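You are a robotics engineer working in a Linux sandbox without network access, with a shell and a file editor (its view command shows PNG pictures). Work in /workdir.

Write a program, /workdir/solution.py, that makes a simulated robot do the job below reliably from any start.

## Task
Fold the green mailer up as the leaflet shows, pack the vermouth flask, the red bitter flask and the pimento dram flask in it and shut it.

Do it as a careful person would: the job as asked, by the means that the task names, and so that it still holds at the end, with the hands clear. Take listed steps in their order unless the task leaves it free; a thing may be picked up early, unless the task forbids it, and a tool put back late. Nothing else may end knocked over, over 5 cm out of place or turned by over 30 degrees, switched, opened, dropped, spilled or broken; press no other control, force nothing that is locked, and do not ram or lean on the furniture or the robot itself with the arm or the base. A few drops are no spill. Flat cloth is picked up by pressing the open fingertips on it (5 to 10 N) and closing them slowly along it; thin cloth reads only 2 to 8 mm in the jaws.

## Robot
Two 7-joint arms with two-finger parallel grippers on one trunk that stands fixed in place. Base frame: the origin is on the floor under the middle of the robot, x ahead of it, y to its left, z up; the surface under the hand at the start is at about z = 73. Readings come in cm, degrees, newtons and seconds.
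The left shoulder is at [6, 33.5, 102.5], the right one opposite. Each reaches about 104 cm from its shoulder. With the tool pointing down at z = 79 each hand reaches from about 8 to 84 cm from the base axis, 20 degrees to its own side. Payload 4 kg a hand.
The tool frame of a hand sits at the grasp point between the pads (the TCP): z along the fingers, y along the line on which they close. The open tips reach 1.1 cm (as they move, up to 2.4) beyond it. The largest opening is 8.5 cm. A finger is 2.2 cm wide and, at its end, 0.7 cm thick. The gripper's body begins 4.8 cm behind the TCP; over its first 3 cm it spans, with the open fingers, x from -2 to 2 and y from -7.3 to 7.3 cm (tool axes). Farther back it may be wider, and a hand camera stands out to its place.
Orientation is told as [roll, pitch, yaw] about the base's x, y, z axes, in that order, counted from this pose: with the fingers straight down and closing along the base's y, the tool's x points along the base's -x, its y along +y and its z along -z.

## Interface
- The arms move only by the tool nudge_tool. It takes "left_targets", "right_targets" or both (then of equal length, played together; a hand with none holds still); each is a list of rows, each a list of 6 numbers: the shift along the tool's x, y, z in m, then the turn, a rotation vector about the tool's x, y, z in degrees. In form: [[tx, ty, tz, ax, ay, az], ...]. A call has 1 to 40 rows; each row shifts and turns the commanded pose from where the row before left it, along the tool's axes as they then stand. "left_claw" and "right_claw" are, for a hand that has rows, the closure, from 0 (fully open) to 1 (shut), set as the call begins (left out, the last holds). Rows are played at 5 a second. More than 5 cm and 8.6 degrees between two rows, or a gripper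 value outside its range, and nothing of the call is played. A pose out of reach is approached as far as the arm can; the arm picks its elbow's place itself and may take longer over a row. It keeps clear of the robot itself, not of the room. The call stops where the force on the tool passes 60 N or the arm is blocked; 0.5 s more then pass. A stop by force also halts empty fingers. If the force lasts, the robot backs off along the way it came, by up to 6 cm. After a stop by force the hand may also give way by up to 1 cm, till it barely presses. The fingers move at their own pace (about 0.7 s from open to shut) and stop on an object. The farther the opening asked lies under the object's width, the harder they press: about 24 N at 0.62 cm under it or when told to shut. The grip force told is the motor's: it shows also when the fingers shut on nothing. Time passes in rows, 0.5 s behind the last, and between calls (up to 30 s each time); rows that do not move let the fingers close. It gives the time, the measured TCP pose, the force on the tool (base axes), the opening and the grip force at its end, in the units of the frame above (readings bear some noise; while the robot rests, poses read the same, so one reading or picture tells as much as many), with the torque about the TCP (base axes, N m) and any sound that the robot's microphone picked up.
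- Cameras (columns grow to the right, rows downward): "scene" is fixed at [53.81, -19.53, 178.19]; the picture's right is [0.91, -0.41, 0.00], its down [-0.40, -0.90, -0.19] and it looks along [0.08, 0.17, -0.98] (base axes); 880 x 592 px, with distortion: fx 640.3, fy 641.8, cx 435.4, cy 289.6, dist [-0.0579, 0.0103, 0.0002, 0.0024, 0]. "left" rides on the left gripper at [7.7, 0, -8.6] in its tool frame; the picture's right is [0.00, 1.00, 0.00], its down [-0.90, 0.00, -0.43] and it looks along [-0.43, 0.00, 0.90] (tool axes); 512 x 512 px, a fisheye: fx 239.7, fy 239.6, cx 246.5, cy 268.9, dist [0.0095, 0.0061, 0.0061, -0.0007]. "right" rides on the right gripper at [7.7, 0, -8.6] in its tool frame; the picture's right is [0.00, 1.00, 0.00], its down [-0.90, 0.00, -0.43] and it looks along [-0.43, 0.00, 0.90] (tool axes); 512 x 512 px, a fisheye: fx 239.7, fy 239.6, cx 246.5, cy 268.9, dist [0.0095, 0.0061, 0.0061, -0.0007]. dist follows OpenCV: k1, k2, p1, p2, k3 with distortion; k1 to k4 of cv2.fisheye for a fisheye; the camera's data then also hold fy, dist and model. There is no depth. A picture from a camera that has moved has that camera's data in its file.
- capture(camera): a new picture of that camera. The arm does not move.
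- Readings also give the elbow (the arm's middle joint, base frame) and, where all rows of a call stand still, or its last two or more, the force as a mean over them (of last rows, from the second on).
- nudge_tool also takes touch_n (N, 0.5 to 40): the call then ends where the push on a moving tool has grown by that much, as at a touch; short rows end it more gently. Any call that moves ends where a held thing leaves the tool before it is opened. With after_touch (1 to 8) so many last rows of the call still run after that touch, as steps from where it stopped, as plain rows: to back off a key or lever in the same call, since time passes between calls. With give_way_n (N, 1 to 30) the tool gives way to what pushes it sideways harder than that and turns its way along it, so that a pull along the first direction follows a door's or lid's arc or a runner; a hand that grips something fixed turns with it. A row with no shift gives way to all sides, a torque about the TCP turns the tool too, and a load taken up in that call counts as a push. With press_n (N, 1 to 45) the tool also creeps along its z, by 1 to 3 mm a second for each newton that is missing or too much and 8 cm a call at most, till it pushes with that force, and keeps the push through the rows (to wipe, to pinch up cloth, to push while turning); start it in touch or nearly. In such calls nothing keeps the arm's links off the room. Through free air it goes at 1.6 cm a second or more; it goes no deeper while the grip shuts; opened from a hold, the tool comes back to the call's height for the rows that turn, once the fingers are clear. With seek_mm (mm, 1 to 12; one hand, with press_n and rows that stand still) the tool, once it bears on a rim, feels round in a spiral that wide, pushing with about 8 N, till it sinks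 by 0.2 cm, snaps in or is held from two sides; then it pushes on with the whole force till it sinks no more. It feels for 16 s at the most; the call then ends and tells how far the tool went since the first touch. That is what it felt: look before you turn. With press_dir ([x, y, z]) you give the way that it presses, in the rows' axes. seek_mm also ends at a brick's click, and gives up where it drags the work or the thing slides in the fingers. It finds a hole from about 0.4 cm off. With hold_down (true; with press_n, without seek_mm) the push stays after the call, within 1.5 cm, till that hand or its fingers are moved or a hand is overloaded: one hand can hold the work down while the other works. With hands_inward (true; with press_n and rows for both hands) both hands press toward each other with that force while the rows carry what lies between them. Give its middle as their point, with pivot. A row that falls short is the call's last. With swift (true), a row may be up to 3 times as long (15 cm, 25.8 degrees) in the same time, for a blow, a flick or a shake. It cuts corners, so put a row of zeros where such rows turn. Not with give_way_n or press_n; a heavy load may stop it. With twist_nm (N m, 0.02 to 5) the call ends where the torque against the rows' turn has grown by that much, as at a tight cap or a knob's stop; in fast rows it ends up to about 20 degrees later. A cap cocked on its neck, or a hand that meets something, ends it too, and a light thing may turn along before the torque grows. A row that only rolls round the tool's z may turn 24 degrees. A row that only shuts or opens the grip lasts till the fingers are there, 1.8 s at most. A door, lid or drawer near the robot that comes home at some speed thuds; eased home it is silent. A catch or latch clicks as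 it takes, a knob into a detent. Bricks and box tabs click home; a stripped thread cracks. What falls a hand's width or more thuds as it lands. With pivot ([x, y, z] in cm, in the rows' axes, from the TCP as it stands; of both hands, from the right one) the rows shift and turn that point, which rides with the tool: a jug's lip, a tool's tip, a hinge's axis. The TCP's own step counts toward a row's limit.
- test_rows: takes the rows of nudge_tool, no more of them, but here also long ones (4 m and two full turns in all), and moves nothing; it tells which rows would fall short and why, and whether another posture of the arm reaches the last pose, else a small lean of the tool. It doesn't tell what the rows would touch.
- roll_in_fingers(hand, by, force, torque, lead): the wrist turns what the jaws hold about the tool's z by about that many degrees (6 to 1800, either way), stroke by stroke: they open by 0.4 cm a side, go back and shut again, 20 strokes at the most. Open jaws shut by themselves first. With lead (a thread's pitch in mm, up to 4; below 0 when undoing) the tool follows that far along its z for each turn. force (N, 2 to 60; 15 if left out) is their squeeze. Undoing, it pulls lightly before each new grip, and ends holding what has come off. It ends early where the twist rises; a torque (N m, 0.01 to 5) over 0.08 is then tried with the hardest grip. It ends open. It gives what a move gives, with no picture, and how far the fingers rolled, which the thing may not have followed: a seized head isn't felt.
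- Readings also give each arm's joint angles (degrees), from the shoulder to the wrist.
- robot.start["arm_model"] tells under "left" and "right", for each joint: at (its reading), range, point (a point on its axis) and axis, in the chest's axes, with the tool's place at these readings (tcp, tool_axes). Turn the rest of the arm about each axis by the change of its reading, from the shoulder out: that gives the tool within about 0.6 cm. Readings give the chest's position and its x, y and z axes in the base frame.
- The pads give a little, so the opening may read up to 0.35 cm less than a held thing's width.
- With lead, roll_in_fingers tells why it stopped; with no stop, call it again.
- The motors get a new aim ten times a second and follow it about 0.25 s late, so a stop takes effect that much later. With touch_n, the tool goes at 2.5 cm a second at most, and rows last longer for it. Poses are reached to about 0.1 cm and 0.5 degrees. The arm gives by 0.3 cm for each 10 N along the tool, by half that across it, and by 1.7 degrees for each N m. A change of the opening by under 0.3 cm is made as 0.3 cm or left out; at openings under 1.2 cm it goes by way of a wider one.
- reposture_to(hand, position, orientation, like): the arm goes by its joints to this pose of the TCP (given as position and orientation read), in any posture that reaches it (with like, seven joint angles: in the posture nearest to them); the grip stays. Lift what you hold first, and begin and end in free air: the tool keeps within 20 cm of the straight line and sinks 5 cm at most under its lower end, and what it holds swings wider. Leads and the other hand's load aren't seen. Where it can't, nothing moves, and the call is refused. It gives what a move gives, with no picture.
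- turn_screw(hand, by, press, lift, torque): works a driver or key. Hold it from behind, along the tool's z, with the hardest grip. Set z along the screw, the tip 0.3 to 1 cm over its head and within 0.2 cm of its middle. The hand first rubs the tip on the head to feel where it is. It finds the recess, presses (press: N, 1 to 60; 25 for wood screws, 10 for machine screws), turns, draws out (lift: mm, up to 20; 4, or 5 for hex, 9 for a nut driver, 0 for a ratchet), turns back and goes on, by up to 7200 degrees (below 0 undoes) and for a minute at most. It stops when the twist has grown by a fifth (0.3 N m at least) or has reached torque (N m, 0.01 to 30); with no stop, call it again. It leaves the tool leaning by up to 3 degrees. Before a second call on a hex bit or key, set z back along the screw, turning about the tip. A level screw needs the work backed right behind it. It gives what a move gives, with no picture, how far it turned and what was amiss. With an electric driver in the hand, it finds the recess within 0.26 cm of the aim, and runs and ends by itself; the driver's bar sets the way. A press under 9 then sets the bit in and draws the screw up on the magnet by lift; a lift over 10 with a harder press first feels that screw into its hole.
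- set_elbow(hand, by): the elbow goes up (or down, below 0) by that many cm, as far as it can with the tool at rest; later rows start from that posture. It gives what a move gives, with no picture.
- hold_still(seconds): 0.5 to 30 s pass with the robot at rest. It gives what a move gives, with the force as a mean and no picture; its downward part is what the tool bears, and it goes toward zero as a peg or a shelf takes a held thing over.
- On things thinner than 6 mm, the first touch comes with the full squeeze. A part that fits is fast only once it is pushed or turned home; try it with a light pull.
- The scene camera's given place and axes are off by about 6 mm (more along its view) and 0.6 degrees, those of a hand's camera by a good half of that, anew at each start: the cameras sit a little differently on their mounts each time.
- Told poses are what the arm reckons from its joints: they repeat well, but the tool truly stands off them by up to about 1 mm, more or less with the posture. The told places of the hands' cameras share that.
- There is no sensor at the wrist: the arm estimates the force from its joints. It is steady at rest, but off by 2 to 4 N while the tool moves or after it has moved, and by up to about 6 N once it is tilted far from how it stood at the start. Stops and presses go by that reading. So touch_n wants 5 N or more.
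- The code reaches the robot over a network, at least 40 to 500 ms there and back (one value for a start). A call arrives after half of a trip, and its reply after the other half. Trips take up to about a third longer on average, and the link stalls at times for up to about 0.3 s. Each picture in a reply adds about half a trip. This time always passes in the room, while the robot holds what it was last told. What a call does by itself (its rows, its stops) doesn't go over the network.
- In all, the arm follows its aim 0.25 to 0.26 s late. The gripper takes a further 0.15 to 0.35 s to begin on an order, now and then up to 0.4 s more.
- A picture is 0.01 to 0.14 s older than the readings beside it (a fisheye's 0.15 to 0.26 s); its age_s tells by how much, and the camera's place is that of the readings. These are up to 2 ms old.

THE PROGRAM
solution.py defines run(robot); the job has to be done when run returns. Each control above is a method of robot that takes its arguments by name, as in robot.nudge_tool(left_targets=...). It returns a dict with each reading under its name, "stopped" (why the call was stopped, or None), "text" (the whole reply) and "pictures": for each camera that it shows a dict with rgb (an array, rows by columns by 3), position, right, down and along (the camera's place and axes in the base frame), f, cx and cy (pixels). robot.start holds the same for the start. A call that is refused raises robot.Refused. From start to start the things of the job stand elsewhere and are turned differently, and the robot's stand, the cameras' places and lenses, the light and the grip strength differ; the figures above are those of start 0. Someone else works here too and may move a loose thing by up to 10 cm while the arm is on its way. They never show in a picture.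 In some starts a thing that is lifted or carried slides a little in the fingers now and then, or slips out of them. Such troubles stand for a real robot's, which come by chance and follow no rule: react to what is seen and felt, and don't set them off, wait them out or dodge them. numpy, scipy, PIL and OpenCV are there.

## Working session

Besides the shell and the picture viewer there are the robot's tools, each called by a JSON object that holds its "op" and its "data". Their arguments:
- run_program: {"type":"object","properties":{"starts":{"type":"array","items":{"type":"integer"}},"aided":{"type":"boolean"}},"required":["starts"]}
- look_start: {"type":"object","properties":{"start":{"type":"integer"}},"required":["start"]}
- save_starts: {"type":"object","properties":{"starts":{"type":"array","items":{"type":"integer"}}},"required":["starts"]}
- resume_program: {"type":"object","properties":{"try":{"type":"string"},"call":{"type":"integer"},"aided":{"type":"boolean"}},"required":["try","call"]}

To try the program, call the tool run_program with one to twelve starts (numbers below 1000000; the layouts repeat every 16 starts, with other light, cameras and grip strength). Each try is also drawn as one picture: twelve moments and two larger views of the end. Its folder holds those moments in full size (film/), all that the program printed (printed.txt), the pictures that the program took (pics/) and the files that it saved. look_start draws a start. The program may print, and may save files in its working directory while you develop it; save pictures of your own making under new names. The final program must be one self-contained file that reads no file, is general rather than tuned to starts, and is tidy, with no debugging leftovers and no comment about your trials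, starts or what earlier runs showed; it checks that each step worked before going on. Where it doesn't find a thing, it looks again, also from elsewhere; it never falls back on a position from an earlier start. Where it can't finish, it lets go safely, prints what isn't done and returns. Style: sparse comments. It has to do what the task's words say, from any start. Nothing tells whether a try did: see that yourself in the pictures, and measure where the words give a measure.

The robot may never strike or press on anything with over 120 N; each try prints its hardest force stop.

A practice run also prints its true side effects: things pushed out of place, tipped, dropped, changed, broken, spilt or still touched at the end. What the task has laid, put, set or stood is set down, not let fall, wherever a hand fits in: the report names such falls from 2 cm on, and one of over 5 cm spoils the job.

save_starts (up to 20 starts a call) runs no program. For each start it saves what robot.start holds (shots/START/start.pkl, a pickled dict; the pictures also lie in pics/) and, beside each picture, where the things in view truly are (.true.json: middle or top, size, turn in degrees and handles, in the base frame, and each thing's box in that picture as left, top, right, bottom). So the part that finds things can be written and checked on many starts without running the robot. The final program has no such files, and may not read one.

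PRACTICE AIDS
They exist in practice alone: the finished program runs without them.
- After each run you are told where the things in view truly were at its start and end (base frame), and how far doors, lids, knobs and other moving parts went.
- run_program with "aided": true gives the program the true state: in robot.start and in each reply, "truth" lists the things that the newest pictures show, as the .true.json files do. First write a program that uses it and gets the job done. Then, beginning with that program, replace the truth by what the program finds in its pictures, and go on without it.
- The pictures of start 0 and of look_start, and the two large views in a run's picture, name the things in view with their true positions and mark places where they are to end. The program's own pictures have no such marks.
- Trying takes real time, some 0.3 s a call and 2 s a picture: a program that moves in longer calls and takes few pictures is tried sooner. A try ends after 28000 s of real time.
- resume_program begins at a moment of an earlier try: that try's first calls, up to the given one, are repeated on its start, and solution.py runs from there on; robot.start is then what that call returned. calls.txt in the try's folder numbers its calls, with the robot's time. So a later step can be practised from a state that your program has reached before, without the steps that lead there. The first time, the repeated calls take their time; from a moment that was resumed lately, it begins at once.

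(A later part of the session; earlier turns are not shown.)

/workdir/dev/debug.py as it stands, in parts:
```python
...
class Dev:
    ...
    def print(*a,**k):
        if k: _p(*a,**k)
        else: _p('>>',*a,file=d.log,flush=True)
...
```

```bash
cd /workdir; python - <<'E'
import cv2,numpy as np
rows=[('130',['353_right','363_scene','374_right']),('131',['018_right','031_scene','040_right']),('131',['052_scene','061_right','077_scene']),('132',['354_right','365_scene','381_right'])]
out=[]
for s,ns in rows:
    r=[]
    for n in ns:
        im=cv2.imread(f'runs/064_start{s}/pics/{n}.png')
        if 'scene' in n: im=im[120:592,300:772]
        im=cv2.resize(im,(380,380),interpolation=cv2.INTER_AREA);im=(255*(im/255.)**.8).astype(np.uint8)
        cv2.putText(im,s+' '+n,(3,14),0,.5,(0,255,255),1);r.append(im)
    out.append(np.hstack(r))
cv2.imwrite('pics/a.jpg',np.vstack(out),[1,90])
E
awk '$2>636 && $2<656' runs/064_start130/calls.txt; echo; awk '$2>25 && $2<101' runs/064_start131/calls.txt; echo; awk '$2>552 && $2<572' runs/064_start132/calls.txt
```

```text
324 637.7 s nudge_tool
325 638.0 s capture
326 639.7 s nudge_tool
327 641.4 s nudge_tool
328 643.8 s nudge_tool
329 645.6 s nudge_tool
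330 647.0 s nudge_tool
331 648.7 s nudge_tool
332 650.6 s nudge_tool
333 652.9 s nudge_tool
334 653.2 s capture
335 653.7 s capture
336 654.2 s capture

13 27.2 s nudge_tool
14 27.4 s capture
15 28.7 s nudge_tool
16 30.2 s nudge_tool
17 32.2 s nudge_tool
18 33.1 s nudge_tool
19 35.0 s nudge_tool
20 36.2 s nudge_tool
21 37.4 s nudge_tool
22 41.0 s nudge_tool
23 43.0 s nudge_tool
24 43.2 s capture
25 43.4 s capture
26 43.6 s capture
27 45.7 s nudge_tool
28 45.8 s capture
29 46.1 s capture
30 46.3 s capture
31 53.0 s nudge_tool
32 53.2 s capture
33 54.5 s nudge_tool
34 56.0 s nudge_tool
35 58.0 s nudge_tool
36 58.9 s nudge_tool
37 61.4 s nudge_tool
38 62.6 s nudge_tool
39 63.8 s nudge_tool
40 66.4 s nudge_tool
41 68.4 s nudge_tool
42 68.6 s capture
43 68.8 s capture
44 69.0 s capture
45 71.1 s nudge_tool
46 71.3 s capture
47 71.5 s capture
48 71.7 s capture
49 77.7 s nudge_tool
50 77.8 s capture
51 79.2 s nudge_tool
52 80.7 s nudge_tool
53 82.9 s nudge_tool
54 83.8 s nudge_tool
55 87.6 s nudge_tool
56 89.6 s nudge_tool
57 91.2 s nudge_tool
58 92.6 s nudge_tool
59 93.6 s nudge_tool
60 95.3 s nudge_tool
61 97.3 s nudge_tool
62 99.7 s nudge_tool
63 99.9 s capture
64 100.1 s capture
65 100.3 s capture

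323 553.9 s nudge_tool
324 553.9 s capture
325 555.1 s nudge_tool
326 556.7 s nudge_tool
327 558.7 s nudge_tool
328 559.4 s nudge_tool
329 561.2 s nudge_tool
330 562.1 s nudge_tool
331 563.4 s nudge_tool
332 569.0 s nudge_tool
333 570.9 s nudge_tool
334 571.0 s capture
335 571.1 s capture
336 571.2 s capture
```

View /workdir/pics/a.jpg

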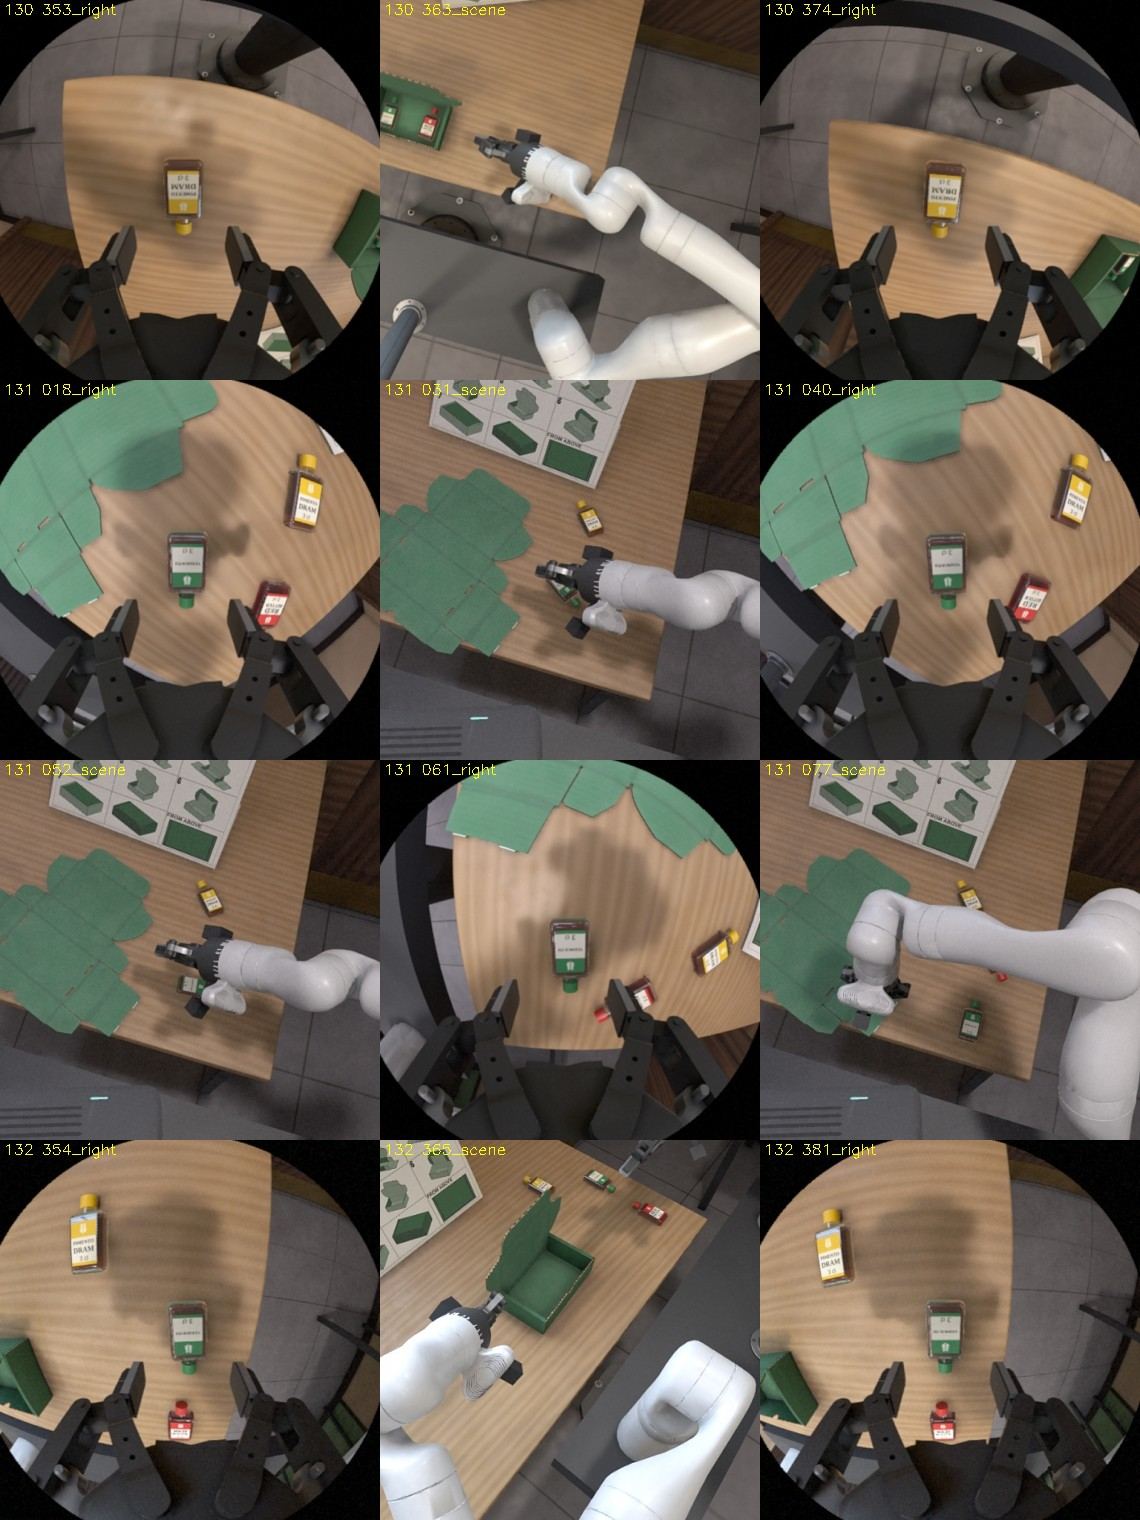

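```bash
cd /workdir; cmp solution.py runs/064_start131/solution.py && echo "solution.py unchanged"; ls runs | grep -E "start(139|140|141|143|155|156|157|159)$" || echo "starts unused"
```

```text
solution.py unchanged
starts unused
```

{"op": "run_program", "data": {"starts": [139,140,141,143,155,156,157,159]}}

```text
start 139: the program ran to its end; ended at 750 s after 459 calls; force stops 0; side effects: none; picture: runs/065_start139/film.png
truly, at the start (base frame, cm): green mailer middle [47.1, 14.9, 73.2], turned -89.0 degrees; vermouth flask middle [33.7, -3.2, 74.1], turned -114.0 degrees; green mailer inside top [47.5, 15.0, 73.3], turned -89.0 degrees; red bitter flask middle [33.7, -14.1, 74.1], turned 62.0 degrees; pimento dram flask middle [51.3, -11.6, 74.1], turned -7.0 degrees; green mailer left outer wall middle [46.8, 27.5, 73.2], turned to 0.0 degrees (shut 90.0, open 0.0); green mailer left wall top middle [46.8, 30.6, 73.2], turned to -0.0 degrees (shut 90.0, open 0.0); green mailer left back ear middle [55.4, 27.2, 73.2], turned to -0.0 degrees (shut 90.0, open 0.0); green mailer left inner wall middle [46.7, 33.7, 73.2], turned to 0.0 degrees (shut 90.0, open 0.0); green mailer left front ear middle [38.3, 26.9, 73.2], turned to -0.0 degrees (shut 90.0, open 0.0); green mailer right inner wall middle [47.5, -3.8, 73.2], turned to 0.0 degrees (shut 90.0, open 0.0); green mailer back wall middle [55.8, 15.1, 73.2], turned to -0.1 degrees (shut 90.0, open 0.0); green mailer front wall middle [38.5, 14.8, 73.2], turned to -0.0 degrees (shut 90.0, open 0.0); green mailer right wall top middle [47.4, -0.7, 73.2], turned to -0.0 degrees (shut 90.0, open 0.0); green mailer left lid wing middle [64.2, 26.0, 73.1], turned to 0.0 degrees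 (shut 90.0, open 0.0); green mailer lid middle [64.2, 15.3, 73.1], turned to 0.0 degrees (shut 90.0, open 0.0)
truly, at the end (base frame, cm): green mailer middle [45.5, 13.6, 73.1], turned -88.0 degrees; green mailer left wall top middle [45.2, 23.1, 78.6], turned to 92.6 degrees (shut 90.0, open 0.0); green mailer right wall top middle [45.8, 4.1, 78.6], turned to 93.0 degrees (shut 90.0, open 0.0); green mailer left outer wall middle [45.2, 23.5, 75.9], turned to 89.5 degrees (shut 90.0, open 0.0); green mailer left lid wing middle [45.2, 22.2, 76.4], turned to 93.5 degrees (shut 90.0, open 0.0); green mailer left inner wall middle [45.2, 22.7, 75.9], turned to 86.7 degrees (shut 90.0, open 0.0); green mailer right outer wall middle [45.8, 3.8, 75.9], turned to 89.5 degrees (shut 90.0, open 0.0); green mailer right lid wing middle [45.7, 5.0, 76.4], turned to 92.5 degrees (shut 90.0, open 0.0); green mailer right inner wall middle [45.8, 4.5, 75.9], turned to 86.3 degrees (shut 90.0, open 0.0); green mailer lid middle [45.5, 13.6, 78.4], turned to 91.1 degrees (shut 90.0, open 0.0); green mailer front wall middle [39.6, 13.4, 75.9], turned to 89.2 degrees (shut 90.0, open 0.0); green mailer tuck flap middle [39.9, 13.4, 75.8], turned to 88.4 degrees (shut 90.0, open 0.0); green mailer back wall middle [51.3, 13.8, 75.9], turned to 91.2 degrees (shut 90.0, open 0.0)
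truly, parts that move: green mailer left outer wall turns from 90 (shut) to 0 (open) degrees: 0 at the start, -0.2 to 90.5 on the way, 89.5 at the end; green mailer left wall top turns from 90 (shut) to 0 (open) degrees: -0 at the start, -0 to 99.4 on the way, 92.6 at the end; green mailer left back ear turns from 90 (shut) to 0 (open) degrees: -0 at the start, -1.8 to 157 on the way, 89.5 at the end; green mailer left inner wall turns from 90 (shut) to 0 (open) degrees: 0 at the start, 0 to 110.2 on the way, 86.7 at the end; green mailer left front ear turns from 90 (shut) to 0 (open) degrees: -0 at the start, -0 to 157.2 on the way, 89.5 at the end; green mailer right inner wall turns from 90 (shut) to 0 (open) degrees: 0 at the start, 0 to 108.9 on the way, 86.3 at the end; green mailer back wall turns from 90 (shut) to 0 (open) degrees: -0.1 at the start, -0.1 to 135.2 on the way, 91.2 at the end; green mailer front wall turns from 90 (shut) to 0 (open) degrees: -0 at the start, -0 to 130.8 on the way, 89.2 at the end
red bitter flask: the flask is not in the jaws

start 140: the program ran to its end; ended at 783 s after 432 calls; force stops 0; side effects: none; picture: runs/065_start140/film.png
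truly, at the start (base frame, cm): green mailer middle [43.6, 14.4, 73.2], turned -122.0 degrees; vermouth flask middle [40.2, -19.8, 74.1], turned 145.0 degrees; green mailer inside top [44.0, 14.2, 73.3], turned -122.0 degrees; red bitter flask middle [53.8, -7.1, 74.4], turned -6.0 degrees; pimento dram flask middle [53.4, -20.1, 74.1], turned 127.0 degrees; green mailer left back ear middle [57.2, 20.2, 73.2], turned to -0.0 degrees (shut 90.0, open 0.0); green mailer left outer wall middle [50.3, 25.2, 73.2], turned to 0.0 degrees (shut 90.0, open 0.0); green mailer back wall middle [51.0, 9.9, 73.2], turned to -0.0 degrees (shut 90.0, open 0.0); green mailer left wall top middle [51.9, 27.8, 73.2], turned to 0.0 degrees (shut 90.0, open 0.0); green mailer left inner wall middle [53.5, 30.3, 73.2], turned to 0.0 degrees (shut 90.0, open 0.0); green mailer left lid wing middle [64.0, 14.4, 73.2], turned to -0.0 degrees (shut 90.0, open 0.0); green mailer left front ear middle [42.8, 29.2, 73.1], turned to 0.0 degrees (shut 90.0, open 0.0); green mailer lid middle [58.2, 5.4, 73.2], turned to -0.0 degrees (shut 90.0, open 0.0); green mailer front wall middle [36.3, 19.0, 73.2], turned to 0.0 degrees (shut 90.0, open 0.0); green mailer right back ear middle [44.5, -0.3, 73.2], turned to -0.0 degrees (shut 90.0, open 0.0); green mailer right outer wall middle [37.0, 3.7, 73.2], turned to -0.0 degrees (shut 90.0, open 0.0)
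truly, at the end (base frame, cm): green mailer left wall top middle [42.6, 26.3, 78.6], turned to 92.6 degrees (shut 90.0, open 0.0); green mailer right wall top middle [41.9, 7.3, 78.6], turned to 92.7 degrees (shut 90.0, open 0.0); green mailer left outer wall middle [42.6, 26.7, 75.9], turned to 89.5 degrees (shut 90.0, open 0.0); green mailer left lid wing middle [42.5, 25.4, 76.4], turned to 93.9 degrees (shut 90.0, open 0.0); green mailer left inner wall middle [42.6, 26.0, 75.9], turned to 86.6 degrees (shut 90.0, open 0.0); green mailer right outer wall middle [41.9, 7.0, 75.9], turned to 89.5 degrees (shut 90.0, open 0.0); green mailer right lid wing middle [41.9, 8.3, 76.4], turned to 93.5 degrees (shut 90.0, open 0.0); green mailer right inner wall middle [41.9, 7.7, 75.9], turned to 86.6 degrees (shut 90.0, open 0.0); green mailer lid middle [42.3, 16.8, 78.4], turned to 91.1 degrees (shut 90.0, open 0.0); green mailer front wall middle [36.3, 17.0, 75.9], turned to 89.3 degrees (shut 90.0, open 0.0); green mailer tuck flap middle [36.6, 17.0, 75.8], turned to 88.4 degrees (shut 90.0, open 0.0); green mailer back wall middle [48.1, 16.6, 75.9], turned to 91.2 degrees (shut 90.0, open 0.0)
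truly, parts that move: green mailer left back ear turns from 90 (shut) to 0 (open) degrees: -0 at the start, -1.4 to 160.5 on the way, 89.5 at the end; green mailer left outer wall turns from 90 (shut) to 0 (open) degrees: 0 at the start, 0 to 90.5 on the way, 89.5 at the end; green mailer back wall turns from 90 (shut) to 0 (open) degrees: -0 at the start, -0 to 135 on the way, 91.2 at the end; green mailer left wall top turns from 90 (shut) to 0 (open) degrees: 0 at the start, -0.1 to 99.1 on the way, 92.6 at the end; green mailer left inner wall turns from 90 (shut) to 0 (open) degrees: 0 at the start, 0 to 109 on the way, 86.6 at the end; green mailer left lid wing turns from 90 (shut) to 0 (open) degrees: -0 at the start, -0.9 to 160.8 on the way, 93.9 at the end; green mailer left front ear turns from 90 (shut) to 0 (open) degrees: 0 at the start, 0 to 153.8 on the way, 89.5 at the end; green mailer lid turns from 90 (shut) to 0 (open) degrees: -0 at the start, -8.2 to 91.1 on the way, 91.1 at the end

start 141: the program ran to its end; ended at 742 s after 428 calls; force stops 0; side effects: none; picture: runs/065_start141/film.png
truly, at the start (base frame, cm): green mailer middle [48.9, 10.4, 73.1], turned -69.0 degrees; vermouth flask middle [34.1, -29.0, 74.1], turned 178.0 degrees; green mailer inside top [49.3, 10.6, 73.3], turned -69.0 degrees; red bitter flask middle [31.5, -18.2, 74.1], turned 67.0 degrees; pimento dram flask middle [46.2, -14.8, 74.1], turned 45.0 degrees; green mailer back wall middle [56.9, 13.6, 73.1], turned to -0.0 degrees (shut 90.0, open 0.0); green mailer left back ear middle [52.4, 24.8, 73.1], turned to 0.0 degrees (shut 90.0, open 0.0); green mailer lid middle [64.8, 16.7, 73.1], turned to -0.0 degrees (shut 90.0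, open 0.0); green mailer left outer wall middle [44.3, 22.2, 73.1], turned to -0.0 degrees (shut 90.0, open 0.0); green mailer front wall middle [40.8, 7.3, 73.1], turned to 0.0 degrees (shut 90.0, open 0.0); green mailer right back ear middle [61.2, 2.3, 73.1], turned to 0.0 degrees (shut 90.0, open 0.0); green mailer right outer wall middle [53.5, -1.3, 73.1], turned to -0.0 degrees (shut 90.0, open 0.0); green mailer left wall top middle [43.1, 25.0, 73.1], turned to 0.0 degrees (shut 90.0, open 0.0); green mailer left lid wing middle [61.1, 26.7, 73.1], turned to 0.0 degrees (shut 90.0, open 0.0); green mailer right inner wall middle [55.7, -7.0, 73.1], turned to 0.0 degrees (shut 90.0, open 0.0); green mailer right wall top middle [54.6, -4.2, 73.1], turned to 0.0 degrees (shut 90.0, open 0.0)
truly, at the end (base frame, cm): green mailer middle [45.0, 13.3, 73.1], turned -82.0 degrees; green mailer left wall top middle [43.7, 22.7, 78.6], turned to 92.6 degrees (shut 90.0, open 0.0); green mailer right wall top middle [46.4, 3.8, 78.6], turned to 92.6 degrees (shut 90.0, open 0.0); green mailer left outer wall middle [43.7, 23.0, 75.9], turned to 89.5 degrees (shut 90.0, open 0.0); green mailer left lid wing middle [43.8, 21.8, 76.4], turned to 92.8 degrees (shut 90.0, open 0.0); green mailer left inner wall middle [43.8, 22.3, 75.9], turned to 86.6 degrees (shut 90.0, open 0.0); green mailer right outer wall middle [46.4, 3.5, 75.9], turned to 89.5 degrees (shut 90.0, open 0.0); green mailer right lid wing middle [46.2, 4.8, 76.4], turned to 93.6 degrees (shut 90.0, open 0.0); green mailer right inner wall middle [46.3, 4.2, 75.9], turned to 86.7 degrees (shut 90.0, open 0.0); green mailer lid middle [45.1, 13.3, 78.4], turned to 91.0 degrees (shut 90.0, open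 0.0); green mailer front wall middle [39.2, 12.5, 75.9], turned to 89.1 degrees (shut 90.0, open 0.0); green mailer back wall middle [50.8, 14.1, 75.9], turned to 91.3 degrees (shut 90.0, open 0.0)
truly, parts that move: green mailer back wall turns from 90 (shut) to 0 (open) degrees: -0 at the start, -0 to 135.1 on the way, 91.3 at the end; green mailer left back ear turns from 90 (shut) to 0 (open) degrees: 0 at the start, -1.6 to 156.4 on the way, 89.5 at the end; green mailer lid turns from 90 (shut) to 0 (open) degrees: -0 at the start, -7.6 to 91 on the way, 91 at the end; green mailer left outer wall turns from 90 (shut) to 0 (open) degrees: -0 at the start, -0 to 90.5 on the way, 89.5 at the end; green mailer front wall turns from 90 (shut) to 0 (open) degrees: 0 at the start, 0 to 131.5 on the way, 89.1 at the end; green mailer right back ear turns from 90 (shut) to 0 (open) degrees: 0 at the start, -1.4 to 158.7 on the way, 90.1 at the end; green mailer right outer wall turns from 90 (shut) to 0 (open) degrees: -0 at the start, -0 to 90.6 on the way, 89.5 at the end; green mailer left wall top turns from 90 (shut) to 0 (open) degrees: 0 at the start, 0 to 99.4 on the way, 92.6 at the end

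start 143: the program ran to its end; ended at 786 s after 423 calls; force stops 0; side effects: none; picture: runs/065_start143/film.png
truly, at the start (base frame, cm): green mailer middle [35.5, 15.2, 73.1], turned -101.0 degrees; vermouth flask middle [49.9, -30.6, 74.1], turned 149.0 degrees; green mailer inside top [35.9, 15.1, 73.3], turned -101.0 degrees; red bitter flask middle [35.5, -25.7, 74.1], turned 79.0 degrees; pimento dram flask middle [39.6, -14.8, 74.1], turned -65.0 degrees; green mailer back wall middle [44.0, 13.5, 73.1], turned to -0.0 degrees (shut 90.0, open 0.0); green mailer lid middle [52.3, 11.8, 73.1], turned to -0.0 degrees (shut 90.0, open 0.0); green mailer right back ear middle [41.5, 1.7, 73.1], turned to 0.0 degrees (shut 90.0, open 0.0); green mailer right lid wing middle [50.4, 1.3, 73.1], turned to 0.0 degrees (shut 90.0, open 0.0); green mailer right outer wall middle [33.1, 2.8, 73.1], turned to -0.0 degrees (shut 90.0, open 0.0); green mailer left back ear middle [46.2, 25.4, 73.1], turned to 0.0 degrees (shut 90.0, open 0.0); green mailer tuck flap middle [60.3, 10.2, 73.1], turned to -0.0 degrees (shut 90.0, open 0.0); green mailer left lid wing middle [54.6, 22.3, 73.1], turned to 0.0 degrees (shut 90.0, open 0.0); green mailer right wall top middle [32.5, -0.2, 73.1], turned to 0.0 degrees (shut 90.0, open 0.0); green mailer right inner wall middle [31.9, -3.2, 73.1], turned to 0.0 degrees (shut 90.0, open 0.0); green mailer left outer wall middle [38.0, 27.5, 73.1], turned to -0.0 degrees (shut 90.0, open 0.0)
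truly, at the end (base frame, cm): green mailer middle [42.9, 16.6, 73.1], turned -90.0 degrees; green mailer left wall top middle [42.9, 26.1, 78.6], turned to 92.7 degrees (shut 90.0, open 0.0); green mailer right wall top middle [42.9, 7.0, 78.6], turned to 92.7 degrees (shut 90.0, open 0.0); green mailer left outer wall middle [42.9, 26.4, 75.9], turned to 89.5 degrees (shut 90.0, open 0.0); green mailer left lid wing middle [42.9, 25.1, 76.4], turned to 94.3 degrees (shut 90.0, open 0.0); green mailer left inner wall middle [42.9, 25.7, 75.9], turned to 86.5 degrees (shut 90.0, open 0.0); green mailer right outer wall middle [42.9, 6.7, 75.9], turned to 89.5 degrees (shut 90.0, open 0.0); green mailer right lid wing middle [42.9, 8.0, 76.4], turned to 93.2 degrees (shut 90.0, open 0.0); green mailer right inner wall middle [42.9, 7.4, 75.9], turned to 86.5 degrees (shut 90.0, open 0.0); green mailer lid middle [42.9, 16.6, 78.4], turned to 91.1 degrees (shut 90.0, open 0.0); green mailer front wall middle [37.0, 16.5, 75.9], turned to 89.2 degrees (shut 90.0, open 0.0); green mailer tuck flap middle [37.3, 16.5, 75.8], turned to 88.5 degrees (shut 90.0, open 0.0); green mailer back wall middle [48.7, 16.6, 75.9], turned to 91.2 degrees (shut 90.0, open 0.0)
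truly, parts that move: green mailer back wall turns from 90 (shut) to 0 (open) degrees: -0 at the start, -0 to 135.3 on the way, 91.2 at the end; green mailer lid turns from 90 (shut) to 0 (open) degrees: -0 at the start, -9.4 to 91.2 on the way, 91.1 at the end; green mailer right back ear turns from 90 (shut) to 0 (open) degrees: 0 at the start, -1.3 to 160.1 on the way, 89.5 at the end; green mailer right lid wing turns from 90 (shut) to 0 (open) degrees: 0 at the start, 0 to 159.1 on the way, 93.2 at the end; green mailer right outer wall turns from 90 (shut) to 0 (open) degrees: -0 at the start, -0 to 90.6 on the way, 89.5 at the end; green mailer left back ear turns from 90 (shut) to 0 (open) degrees: 0 at the start, -2 to 158.6 on the way, 89.5 at the end; green mailer tuck flap turns from 90 (shut) to 0 (open) degrees: -0 at the start, -0 to 119.9 on the way, 88.5 at the end; green mailer left lid wing turns from 90 (shut) to 0 (open) degrees: 0 at the start, -0.6 to 161.4 on the way, 94.3 at the end

start 155: the program ran to its end; ended at 825 s after 458 calls; force stops 0; side effects: none; picture: runs/065_start155/film.png
truly, at the start (base frame, cm): green mailer middle [47.1, 15.0, 73.2], turned -89.0 degrees; vermouth flask middle [33.7, -3.2, 74.1], turned -114.0 degrees; green mailer inside top [47.5, 15.0, 73.3], turned -89.0 degrees; red bitter flask middle [33.7, -14.1, 74.1], turned 62.0 degrees; pimento dram flask middle [51.3, -11.5, 74.1], turned -7.0 degrees; green mailer left outer wall middle [46.8, 27.6, 73.2], turned to 0.0 degrees (shut 90.0, open 0.0); green mailer left back ear middle [55.3, 27.2, 73.2], turned to -0.0 degrees (shut 90.0, open 0.0); green mailer back wall middle [55.8, 15.2, 73.2], turned to -0.1 degrees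 (shut 90.0, open 0.0); green mailer left wall top middle [46.7, 30.6, 73.2], turned to -0.0 degrees (shut 90.0, open 0.0); green mailer left inner wall middle [46.7, 33.7, 73.2], turned to 0.0 degrees (shut 90.0, open 0.0); green mailer left front ear middle [38.3, 26.9, 73.2], turned to -0.0 degrees (shut 90.0, open 0.0); green mailer front wall middle [38.5, 14.8, 73.2], turned to -0.0 degrees (shut 90.0, open 0.0); green mailer left lid wing middle [64.1, 26.1, 73.1], turned to 0.0 degrees (shut 90.0, open 0.0); green mailer lid middle [64.2, 15.3, 73.1], turned to 0.0 degrees (shut 90.0, open 0.0); green mailer right inner wall middle [47.5, -3.7, 73.2], turned to 0.0 degrees (shut 90.0, open 0.0); green mailer right outer wall middle [47.4, 2.4, 73.2], turned to 0.0 degrees (shut 90.0, open 0.0)
truly, at the end (base frame, cm): green mailer left wall top middle [44.8, 23.3, 78.6], turned to 92.7 degrees (shut 90.0, open 0.0); green mailer right wall top middle [45.5, 4.2, 78.6], turned to 92.6 degrees (shut 90.0, open 0.0); green mailer left outer wall middle [44.8, 23.6, 75.9], turned to 89.5 degrees (shut 90.0, open 0.0); green mailer left lid wing middle [44.8, 22.3, 76.4], turned to 92.9 degrees (shut 90.0, open 0.0); green mailer left inner wall middle [44.8, 22.9, 75.9], turned to 86.6 degrees (shut 90.0, open 0.0); green mailer right outer wall middle [45.5, 3.9, 75.9], turned to 89.5 degrees (shut 90.0, open 0.0); green mailer right lid wing middle [45.5, 5.1, 76.4], turned to 91.9 degrees (shut 90.0, open 0.0); green mailer right inner wall middle [45.5, 4.6, 75.9], turned to 86.6 degrees (shut 90.0, open 0.0); green mailer lid middle [45.2, 13.8, 78.4], turned to 91.1 degrees (shut 90.0, open 0.0); green mailer front wall middle [39.2, 13.5, 75.9], turned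 to 89.2 degrees (shut 90.0, open 0.0); green mailer tuck flap middle [39.5, 13.5, 75.8], turned to 88.4 degrees (shut 90.0, open 0.0); green mailer back wall middle [51.0, 14.0, 75.9], turned to 91.2 degrees (shut 90.0, open 0.0)
truly, parts that move: green mailer left outer wall turns from 90 (shut) to 0 (open) degrees: 0 at the start, -0.1 to 90.5 on the way, 89.5 at the end; green mailer left back ear turns from 90 (shut) to 0 (open) degrees: -0 at the start, -1.9 to 156.2 on the way, 89.5 at the end; green mailer back wall turns from 90 (shut) to 0 (open) degrees: -0.1 at the start, -0.1 to 135.2 on the way, 91.2 at the end; green mailer left wall top turns from 90 (shut) to 0 (open) degrees: -0 at the start, -0 to 99.5 on the way, 92.7 at the end; green mailer left inner wall turns from 90 (shut) to 0 (open) degrees: 0 at the start, 0 to 109.7 on the way, 86.6 at the end; green mailer left front ear turns from 90 (shut) to 0 (open) degrees: -0 at the start, -0 to 155.9 on the way, 89.5 at the end; green mailer front wall turns from 90 (shut) to 0 (open) degrees: -0 at the start, -0 to 131.3 on the way, 89.2 at the end; green mailer left lid wing turns from 90 (shut) to 0 (open) degrees: 0 at the start, -0.1 to 159.6 on the way, 92.9 at the end
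pimento dram flask: the flask is not in the jaws

start 156: the program ran to its end; ended at 790 s after 488 calls; force stops 0; side effects: none; picture: runs/065_start156/film.png
truly, at the start (base frame, cm): green mailer middle [43.6, 14.4, 73.2], turned -122.0 degrees; vermouth flask middle [40.2, -19.8, 74.1], turned 145.0 degrees; green mailer inside top [44.0, 14.2, 73.3], turned -122.0 degrees; red bitter flask middle [53.8, -7.1, 74.4], turned -6.0 degrees; pimento dram flask middle [53.4, -20.1, 74.1], turned 127.0 degrees; green mailer left outer wall middle [50.3, 25.1, 73.2], turned to 0.0 degrees (shut 90.0, open 0.0); green mailer left wall top middle [51.9, 27.8, 73.2], turned to 0.0 degrees (shut 90.0, open 0.0); green mailer left front ear middle [42.8, 29.2, 73.1], turned to 0.0 degrees (shut 90.0, open 0.0); green mailer left inner wall middle [53.5, 30.3, 73.2], turned to 0.0 degrees (shut 90.0, open 0.0); green mailer left back ear middle [57.2, 20.2, 73.2], turned to -0.0 degrees (shut 90.0, open 0.0); green mailer front wall middle [36.3, 19.0, 73.2], turned to 0.0 degrees (shut 90.0, open 0.0); green mailer back wall middle [51.0, 9.9, 73.2], turned to -0.0 degrees (shut 90.0, open 0.0); green mailer right lid wing middle [52.7, -3.8, 73.1], turned to -0.0 degrees (shut 90.0, open 0.0); green mailer left lid wing middle [64.0, 14.4, 73.2], turned to -0.0 degrees (shut 90.0, open 0.0); green mailer right back ear middle [44.5, -0.3, 73.2], turned to -0.0 degrees (shut 90.0, open 0.0); green mailer lid middle [58.2, 5.4, 73.2], turned to -0.0 degrees (shut 90.0, open 0.0)
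truly, at the end (base frame, cm): green mailer middle [43.3, 12.8, 73.1], turned -89.0 degrees; green mailer right wall top middle [43.5, 3.2, 78.6], turned to 92.7 degrees (shut 90.0, open 0.0); green mailer left wall top middle [43.2, 22.3, 78.6], turned to 92.5 degrees (shut 90.0, open 0.0); green mailer right outer wall middle [43.5, 2.9, 75.9], turned to 89.5 degrees (shut 90.0, open 0.0); green mailer right lid wing middle [43.4, 4.2, 76.4], turned to 93.0 degrees (shut 90.0, open 0.0); green mailer left outer wall middle [43.2, 22.6, 75.9], turned to 89.5 degrees (shut 90.0, open 0.0); green mailer right inner wall middle [43.5, 3.6, 75.9], turned to 86.6 degrees (shut 90.0, open 0.0); green mailer left lid wing middle [43.2, 21.3, 76.4], turned to 93.6 degrees (shut 90.0, open 0.0); green mailer left inner wall middle [43.2, 21.9, 75.9], turned to 86.7 degrees (shut 90.0, open 0.0); green mailer lid middle [43.4, 12.8, 78.4], turned to 91.1 degrees (shut 90.0, open 0.0); green mailer front wall middle [37.4, 12.7, 75.9], turned to 89.2 degrees (shut 90.0, open 0.0); green mailer tuck flap middle [37.7, 12.7, 75.8], turned to 88.5 degrees (shut 90.0, open 0.0); green mailer back wall middle [49.2, 12.8, 75.9], turned to 91.2 degrees (shut 90.0, open 0.0)
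truly, parts that move: green mailer left outer wall turns from 90 (shut) to 0 (open) degrees: 0 at the start, 0 to 90.5 on the way, 89.5 at the end; green mailer left wall top turns from 90 (shut) to 0 (open) degrees: 0 at the start, -0.1 to 99.3 on the way, 92.5 at the end; green mailer left front ear turns from 90 (shut) to 0 (open) degrees: 0 at the start, 0 to 155.1 on the way, 89.5 at the end; green mailer left inner wall turns from 90 (shut) to 0 (open) degrees: 0 at the start, 0 to 109.4 on the way, 86.7 at the end; green mailer left back ear turns from 90 (shut) to 0 (open) degrees: -0 at the start, -1.6 to 157.9 on the way, 89.5 at the end; green mailer front wall turns from 90 (shut) to 0 (open) degrees: 0 at the start, 0 to 132.5 on the way, 89.2 at the end; green mailer back wall turns from 90 (shut) to 0 (open) degrees: -0 at the start, -0 to 135.1 on the way, 91.2 at the end; green mailer right lid wing turns from 90 (shut) to 0 (open) degrees: -0 at the start, -0 to 158.2 on the way, 93 at the end
vermouth flask: the flask is not in the jaws

start 157: the program ran to its end; ended at 716 s after 420 calls; force stops 0; side effects: none; picture: runs/065_start157/film.png
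truly, at the start (base frame, cm): green mailer middle [48.9, 10.4, 73.1], turned -69.0 degrees; vermouth flask middle [34.1, -29.0, 74.1], turned 177.0 degrees; green mailer inside top [49.3, 10.6, 73.3], turned -69.0 degrees; red bitter flask middle [31.5, -18.2, 74.1], turned 67.0 degrees; pimento dram flask middle [46.2, -14.8, 74.1], turned 45.0 degrees; green mailer back wall middle [57.0, 13.6, 73.1], turned to -0.0 degrees (shut 90.0, open 0.0); green mailer left back ear middle [52.4, 24.8, 73.1], turned to 0.0 degrees (shut 90.0, open 0.0); green mailer left outer wall middle [44.3, 22.2, 73.1], turned to -0.0 degrees (shut 90.0, open 0.0); green mailer lid middle [64.8, 16.7, 73.1], turned to -0.0 degrees (shut 90.0, open 0.0); green mailer front wall middle [40.9, 7.3, 73.1], turned to 0.0 degrees (shut 90.0, open 0.0); green mailer left wall top middle [43.2, 25.0, 73.1], turned to 0.0 degrees (shut 90.0, open 0.0); green mailer right back ear middle [61.2, 2.3, 73.1], turned to 0.0 degrees (shut 90.0, open 0.0); green mailer left lid wing middle [61.1, 26.7, 73.1], turned to 0.0 degrees (shut 90.0, open 0.0); green mailer right outer wall middle [53.5, -1.3, 73.1], turned to -0.0 degrees (shut 90.0, open 0.0); green mailer left front ear middle [36.5, 18.6, 73.1], turned to -0.0 degrees (shut 90.0, open 0.0); green mailer left inner wall middle [42.0, 27.8, 73.1], turned to 0.0 degrees (shut 90.0, open 0.0)
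truly, at the end (base frame, cm): green mailer middle [44.8, 12.4, 73.1], turned -84.0 degrees; green mailer right wall top middle [45.7, 3.0, 78.6], turned to 92.8 degrees (shut 90.0, open 0.0); green mailer left wall top middle [43.9, 21.9, 78.6], turned to 92.8 degrees (shut 90.0, open 0.0); green mailer right outer wall middle [45.8, 2.6, 75.9], turned to 89.5 degrees (shut 90.0, open 0.0); green mailer right lid wing middle [45.6, 3.9, 76.4], turned to 92.9 degrees (shut 90.0, open 0.0); green mailer right inner wall middle [45.7, 3.3, 75.9], turned to 86.5 degrees (shut 90.0, open 0.0); green mailer left outer wall middle [43.8, 22.2, 75.9], turned to 89.5 degrees (shut 90.0, open 0.0); green mailer left lid wing middle [43.9, 21.0, 76.4], turned to 92.1 degrees (shut 90.0, open 0.0); green mailer left inner wall middle [43.9, 21.5, 75.9], turned to 86.5 degrees (shut 90.0, open 0.0); green mailer lid middle [44.8, 12.4, 78.4], turned to 91.1 degrees (shut 90.0, open 0.0); green mailer front wall middle [38.9, 11.8, 75.9], turned to 89.2 degrees (shut 90.0, open 0.0); green mailer tuck flap middle [39.2, 11.9, 75.8], turned to 88.5 degrees (shut 90.0, open 0.0); green mailer back wall middle [50.6, 13.0, 75.9], turned to 91.2 degrees (shut 90.0, open 0.0)
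truly, parts that move: green mailer back wall turns from 90 (shut) to 0 (open) degrees: -0 at the start, -0 to 135.1 on the way, 91.2 at the end; green mailer left back ear turns from 90 (shut) to 0 (open) degrees: 0 at the start, -1.6 to 157.1 on the way, 89.5 at the end; green mailer left outer wall turns from 90 (shut) to 0 (open) degrees: -0 at the start, -0 to 90.5 on the way, 89.5 at the end; green mailer lid turns from 90 (shut) to 0 (open) degrees: -0 at the start, -8.2 to 91.1 on the way, 91.1 at the end; green mailer front wall turns from 90 (shut) to 0 (open) degrees: 0 at the start, 0 to 131.1 on the way, 89.2 at the end; green mailer left wall top turns from 90 (shut) to 0 (open) degrees: 0 at the start, -0.1 to 98.5 on the way, 92.8 at the end; green mailer right back ear turns from 90 (shut) to 0 (open) degrees: 0 at the start, -1.4 to 162.6 on the way, 89.5 at the end; green mailer left lid wing turns from 90 (shut) to 0 (open) degrees: 0 at the start, -0.3 to 158.7 on the way, 92.1 at the end

start 159: the program ran to its end; ended at 766 s after 439 calls; force stops 0; side effects: none; picture: runs/065_start159/film.png
truly, at the start (base frame, cm): green mailer middle [35.5, 15.2, 73.1], turned -101.0 degrees; vermouth flask middle [49.9, -30.6, 74.1], turned 149.0 degrees; green mailer inside top [35.9, 15.1, 73.3], turned -101.0 degrees; red bitter flask middle [35.5, -25.7, 74.1], turned 79.0 degrees; pimento dram flask middle [39.6, -14.8, 74.1], turned -65.0 degrees; green mailer lid middle [52.3, 11.8, 73.1], turned to -0.0 degrees (shut 90.0, open 0.0); green mailer tuck flap middle [60.3, 10.2, 73.1], turned to -0.0 degrees (shut 90.0, open 0.0); green mailer back wall middle [44.0, 13.5, 73.1], turned to -0.0 degrees (shut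 90.0, open 0.0); green mailer right lid wing middle [50.4, 1.3, 73.1], turned to 0.0 degrees (shut 90.0, open 0.0); green mailer left lid wing middle [54.6, 22.3, 73.1], turned to 0.0 degrees (shut 90.0, open 0.0); green mailer right back ear middle [41.5, 1.6, 73.1], turned to 0.0 degrees (shut 90.0, open 0.0); green mailer left back ear middle [46.2, 25.4, 73.1], turned to 0.0 degrees (shut 90.0, open 0.0); leaflet middle [82.1, 12.5, 86.3], turned -88.0 degrees; green mailer right outer wall middle [33.1, 2.8, 73.1], turned to -0.0 degrees (shut 90.0, open 0.0); green mailer left outer wall middle [38.0, 27.5, 73.1], turned to -0.0 degrees (shut 90.0, open 0.0); green mailer right wall top middle [32.5, -0.2, 73.1], turned to 0.0 degrees (shut 90.0, open 0.0)
truly, at the end (base frame, cm): green mailer right wall top middle [43.0, 3.2, 78.6], turned to 93.0 degrees (shut 90.0, open 0.0); green mailer left wall top middle [43.0, 22.2, 78.6], turned to 92.8 degrees (shut 90.0, open 0.0); green mailer right outer wall middle [43.0, 2.8, 75.9], turned to 89.5 degrees (shut 90.0, open 0.0); green mailer right lid wing middle [43.0, 4.1, 76.4], turned to 91.6 degrees (shut 90.0, open 0.0); green mailer left outer wall middle [43.0, 22.6, 75.9], turned to 89.5 degrees (shut 90.0, open 0.0); green mailer right inner wall middle [43.0, 3.6, 75.9], turned to 86.2 degrees (shut 90.0, open 0.0); green mailer left lid wing middle [42.9, 21.3, 76.4], turned to 93.2 degrees (shut 90.0, open 0.0); green mailer left inner wall middle [43.0, 21.8, 75.9], turned to 86.4 degrees (shut 90.0, open 0.0); green mailer lid middle [43.0, 12.7, 78.4], turned to 90.9 degrees (shut 90.0, open 0.0); green mailer front wall middle [37.1, 12.7, 75.9], turned to 89.0 degrees (shut 90.0, open 0.0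); green mailer tuck flap middle [37.4, 12.7, 75.8], turned to 88.6 degrees (shut 90.0, open 0.0); green mailer back wall middle [48.8, 12.7, 75.9], turned to 91.4 degrees (shut 90.0, open 0.0)
truly, parts that move: green mailer lid turns from 90 (shut) to 0 (open) degrees: -0 at the start, -7.6 to 91 on the way, 90.9 at the end; green mailer tuck flap turns from 90 (shut) to 0 (open) degrees: -0 at the start, -0 to 119.3 on the way, 88.6 at the end; green mailer back wall turns from 90 (shut) to 0 (open) degrees: -0 at the start, -0 to 135.4 on the way, 91.4 at the end; green mailer right lid wing turns from 90 (shut) to 0 (open) degrees: 0 at the start, 0 to 156.8 on the way, 91.6 at the end; green mailer left lid wing turns from 90 (shut) to 0 (open) degrees: 0 at the start, -0.1 to 160.9 on the way, 93.2 at the end; green mailer right back ear turns from 90 (shut) to 0 (open) degrees: 0 at the start, -1.3 to 156.6 on the way, 89.5 at the end; green mailer left back ear turns from 90 (shut) to 0 (open) degrees: 0 at the start, -2.1 to 153.6 on the way, 89.5 at the end; green mailer right outer wall turns from 90 (shut) to 0 (open) degrees: -0 at the start, -0 to 90.5 on the way, 89.5 at the end
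pimento dram flask: the flask is not in the jaws
```

```bash
cd /workdir; python - <<'E'
import cv2,numpy as np,glob,os
ims=[]
for d in sorted(glob.glob('runs/064_*')+glob.glob('runs/065_*')):
    P=sorted(glob.glob(d+'/pics/*.png'),key=lambda p:int(os.path.basename(p).split('_')[0]))
    solo=[p for a,p in zip(P,P[1:]) if p.endswith('right.png') and not a.endswith('left.png')]
    im=cv2.imread(solo[-1])[110:370,90:410]
    im=(255*(im/255.)**.75).astype(np.uint8)
    cv2.putText(im,d[-3:]+' '+os.path.basename(solo[-1])[:3],(3,16),0,.55,(0,255,255),1);ims.append(im)
cv2.imwrite('pics/a.jpg',np.vstack([np.hstack(ims[i:i+5]) for i in range(0,20,5)]),[1,90]);print(len(ims))
E
grep -H . runs/064_*/printed.txt runs/065_*/printed.txt; for d in runs/064_* runs/065_*; do cmp -s solution.py $d/solution.py || echo differs $d; done; python -m pyflakes solution.py 2>&1 | head; grep -n -i "truth\|open(\|pickle\|debug" solution.py
```

```text
20
runs/064_start130/printed.txt:pimento dram flask: the flask is not in the jaws
runs/064_start131/printed.txt:vermouth flask: the flask is not in the jaws
runs/064_start131/printed.txt:vermouth flask: the flask is not in the jaws
runs/064_start131/printed.txt:the right hand fell short
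runs/064_start132/printed.txt:vermouth flask: the flask is not in the jaws
runs/065_start139/printed.txt:red bitter flask: the flask is not in the jaws
runs/065_start155/printed.txt:pimento dram flask: the flask is not in the jaws
runs/065_start156/printed.txt:vermouth flask: the flask is not in the jaws
runs/065_start159/printed.txt:pimento dram flask: the flask is not in the jaws
python3.13: No module named pyflakes
```

View /workdir/pics/a.jpg

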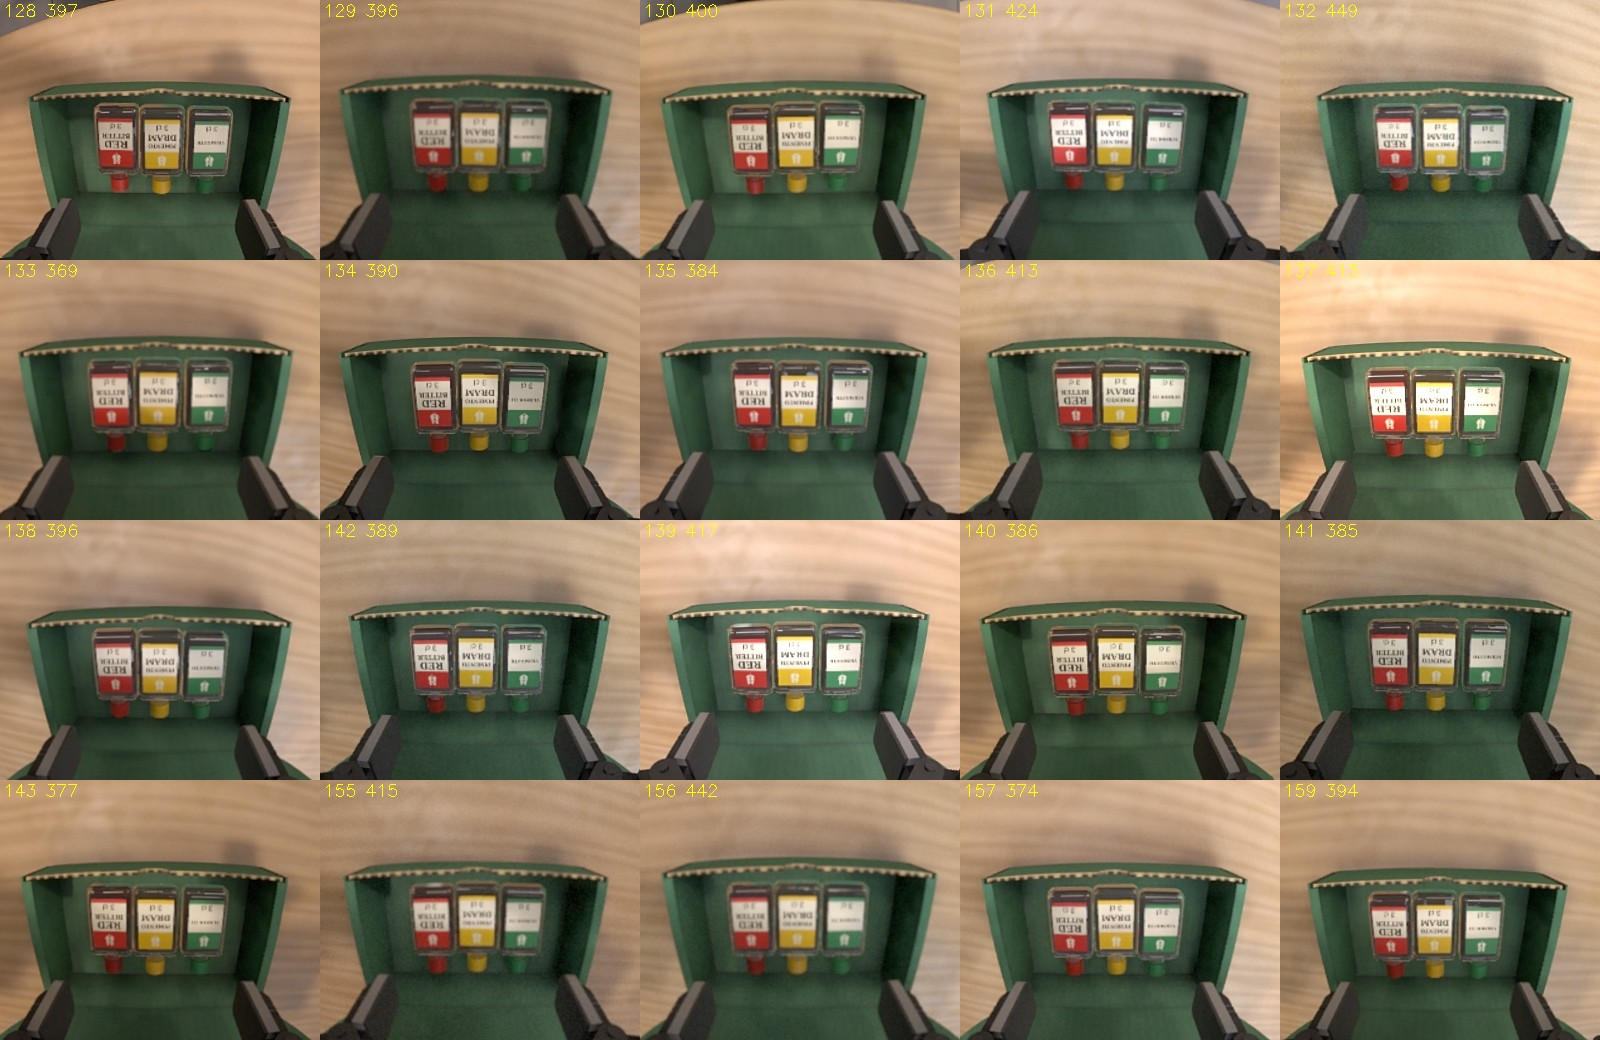

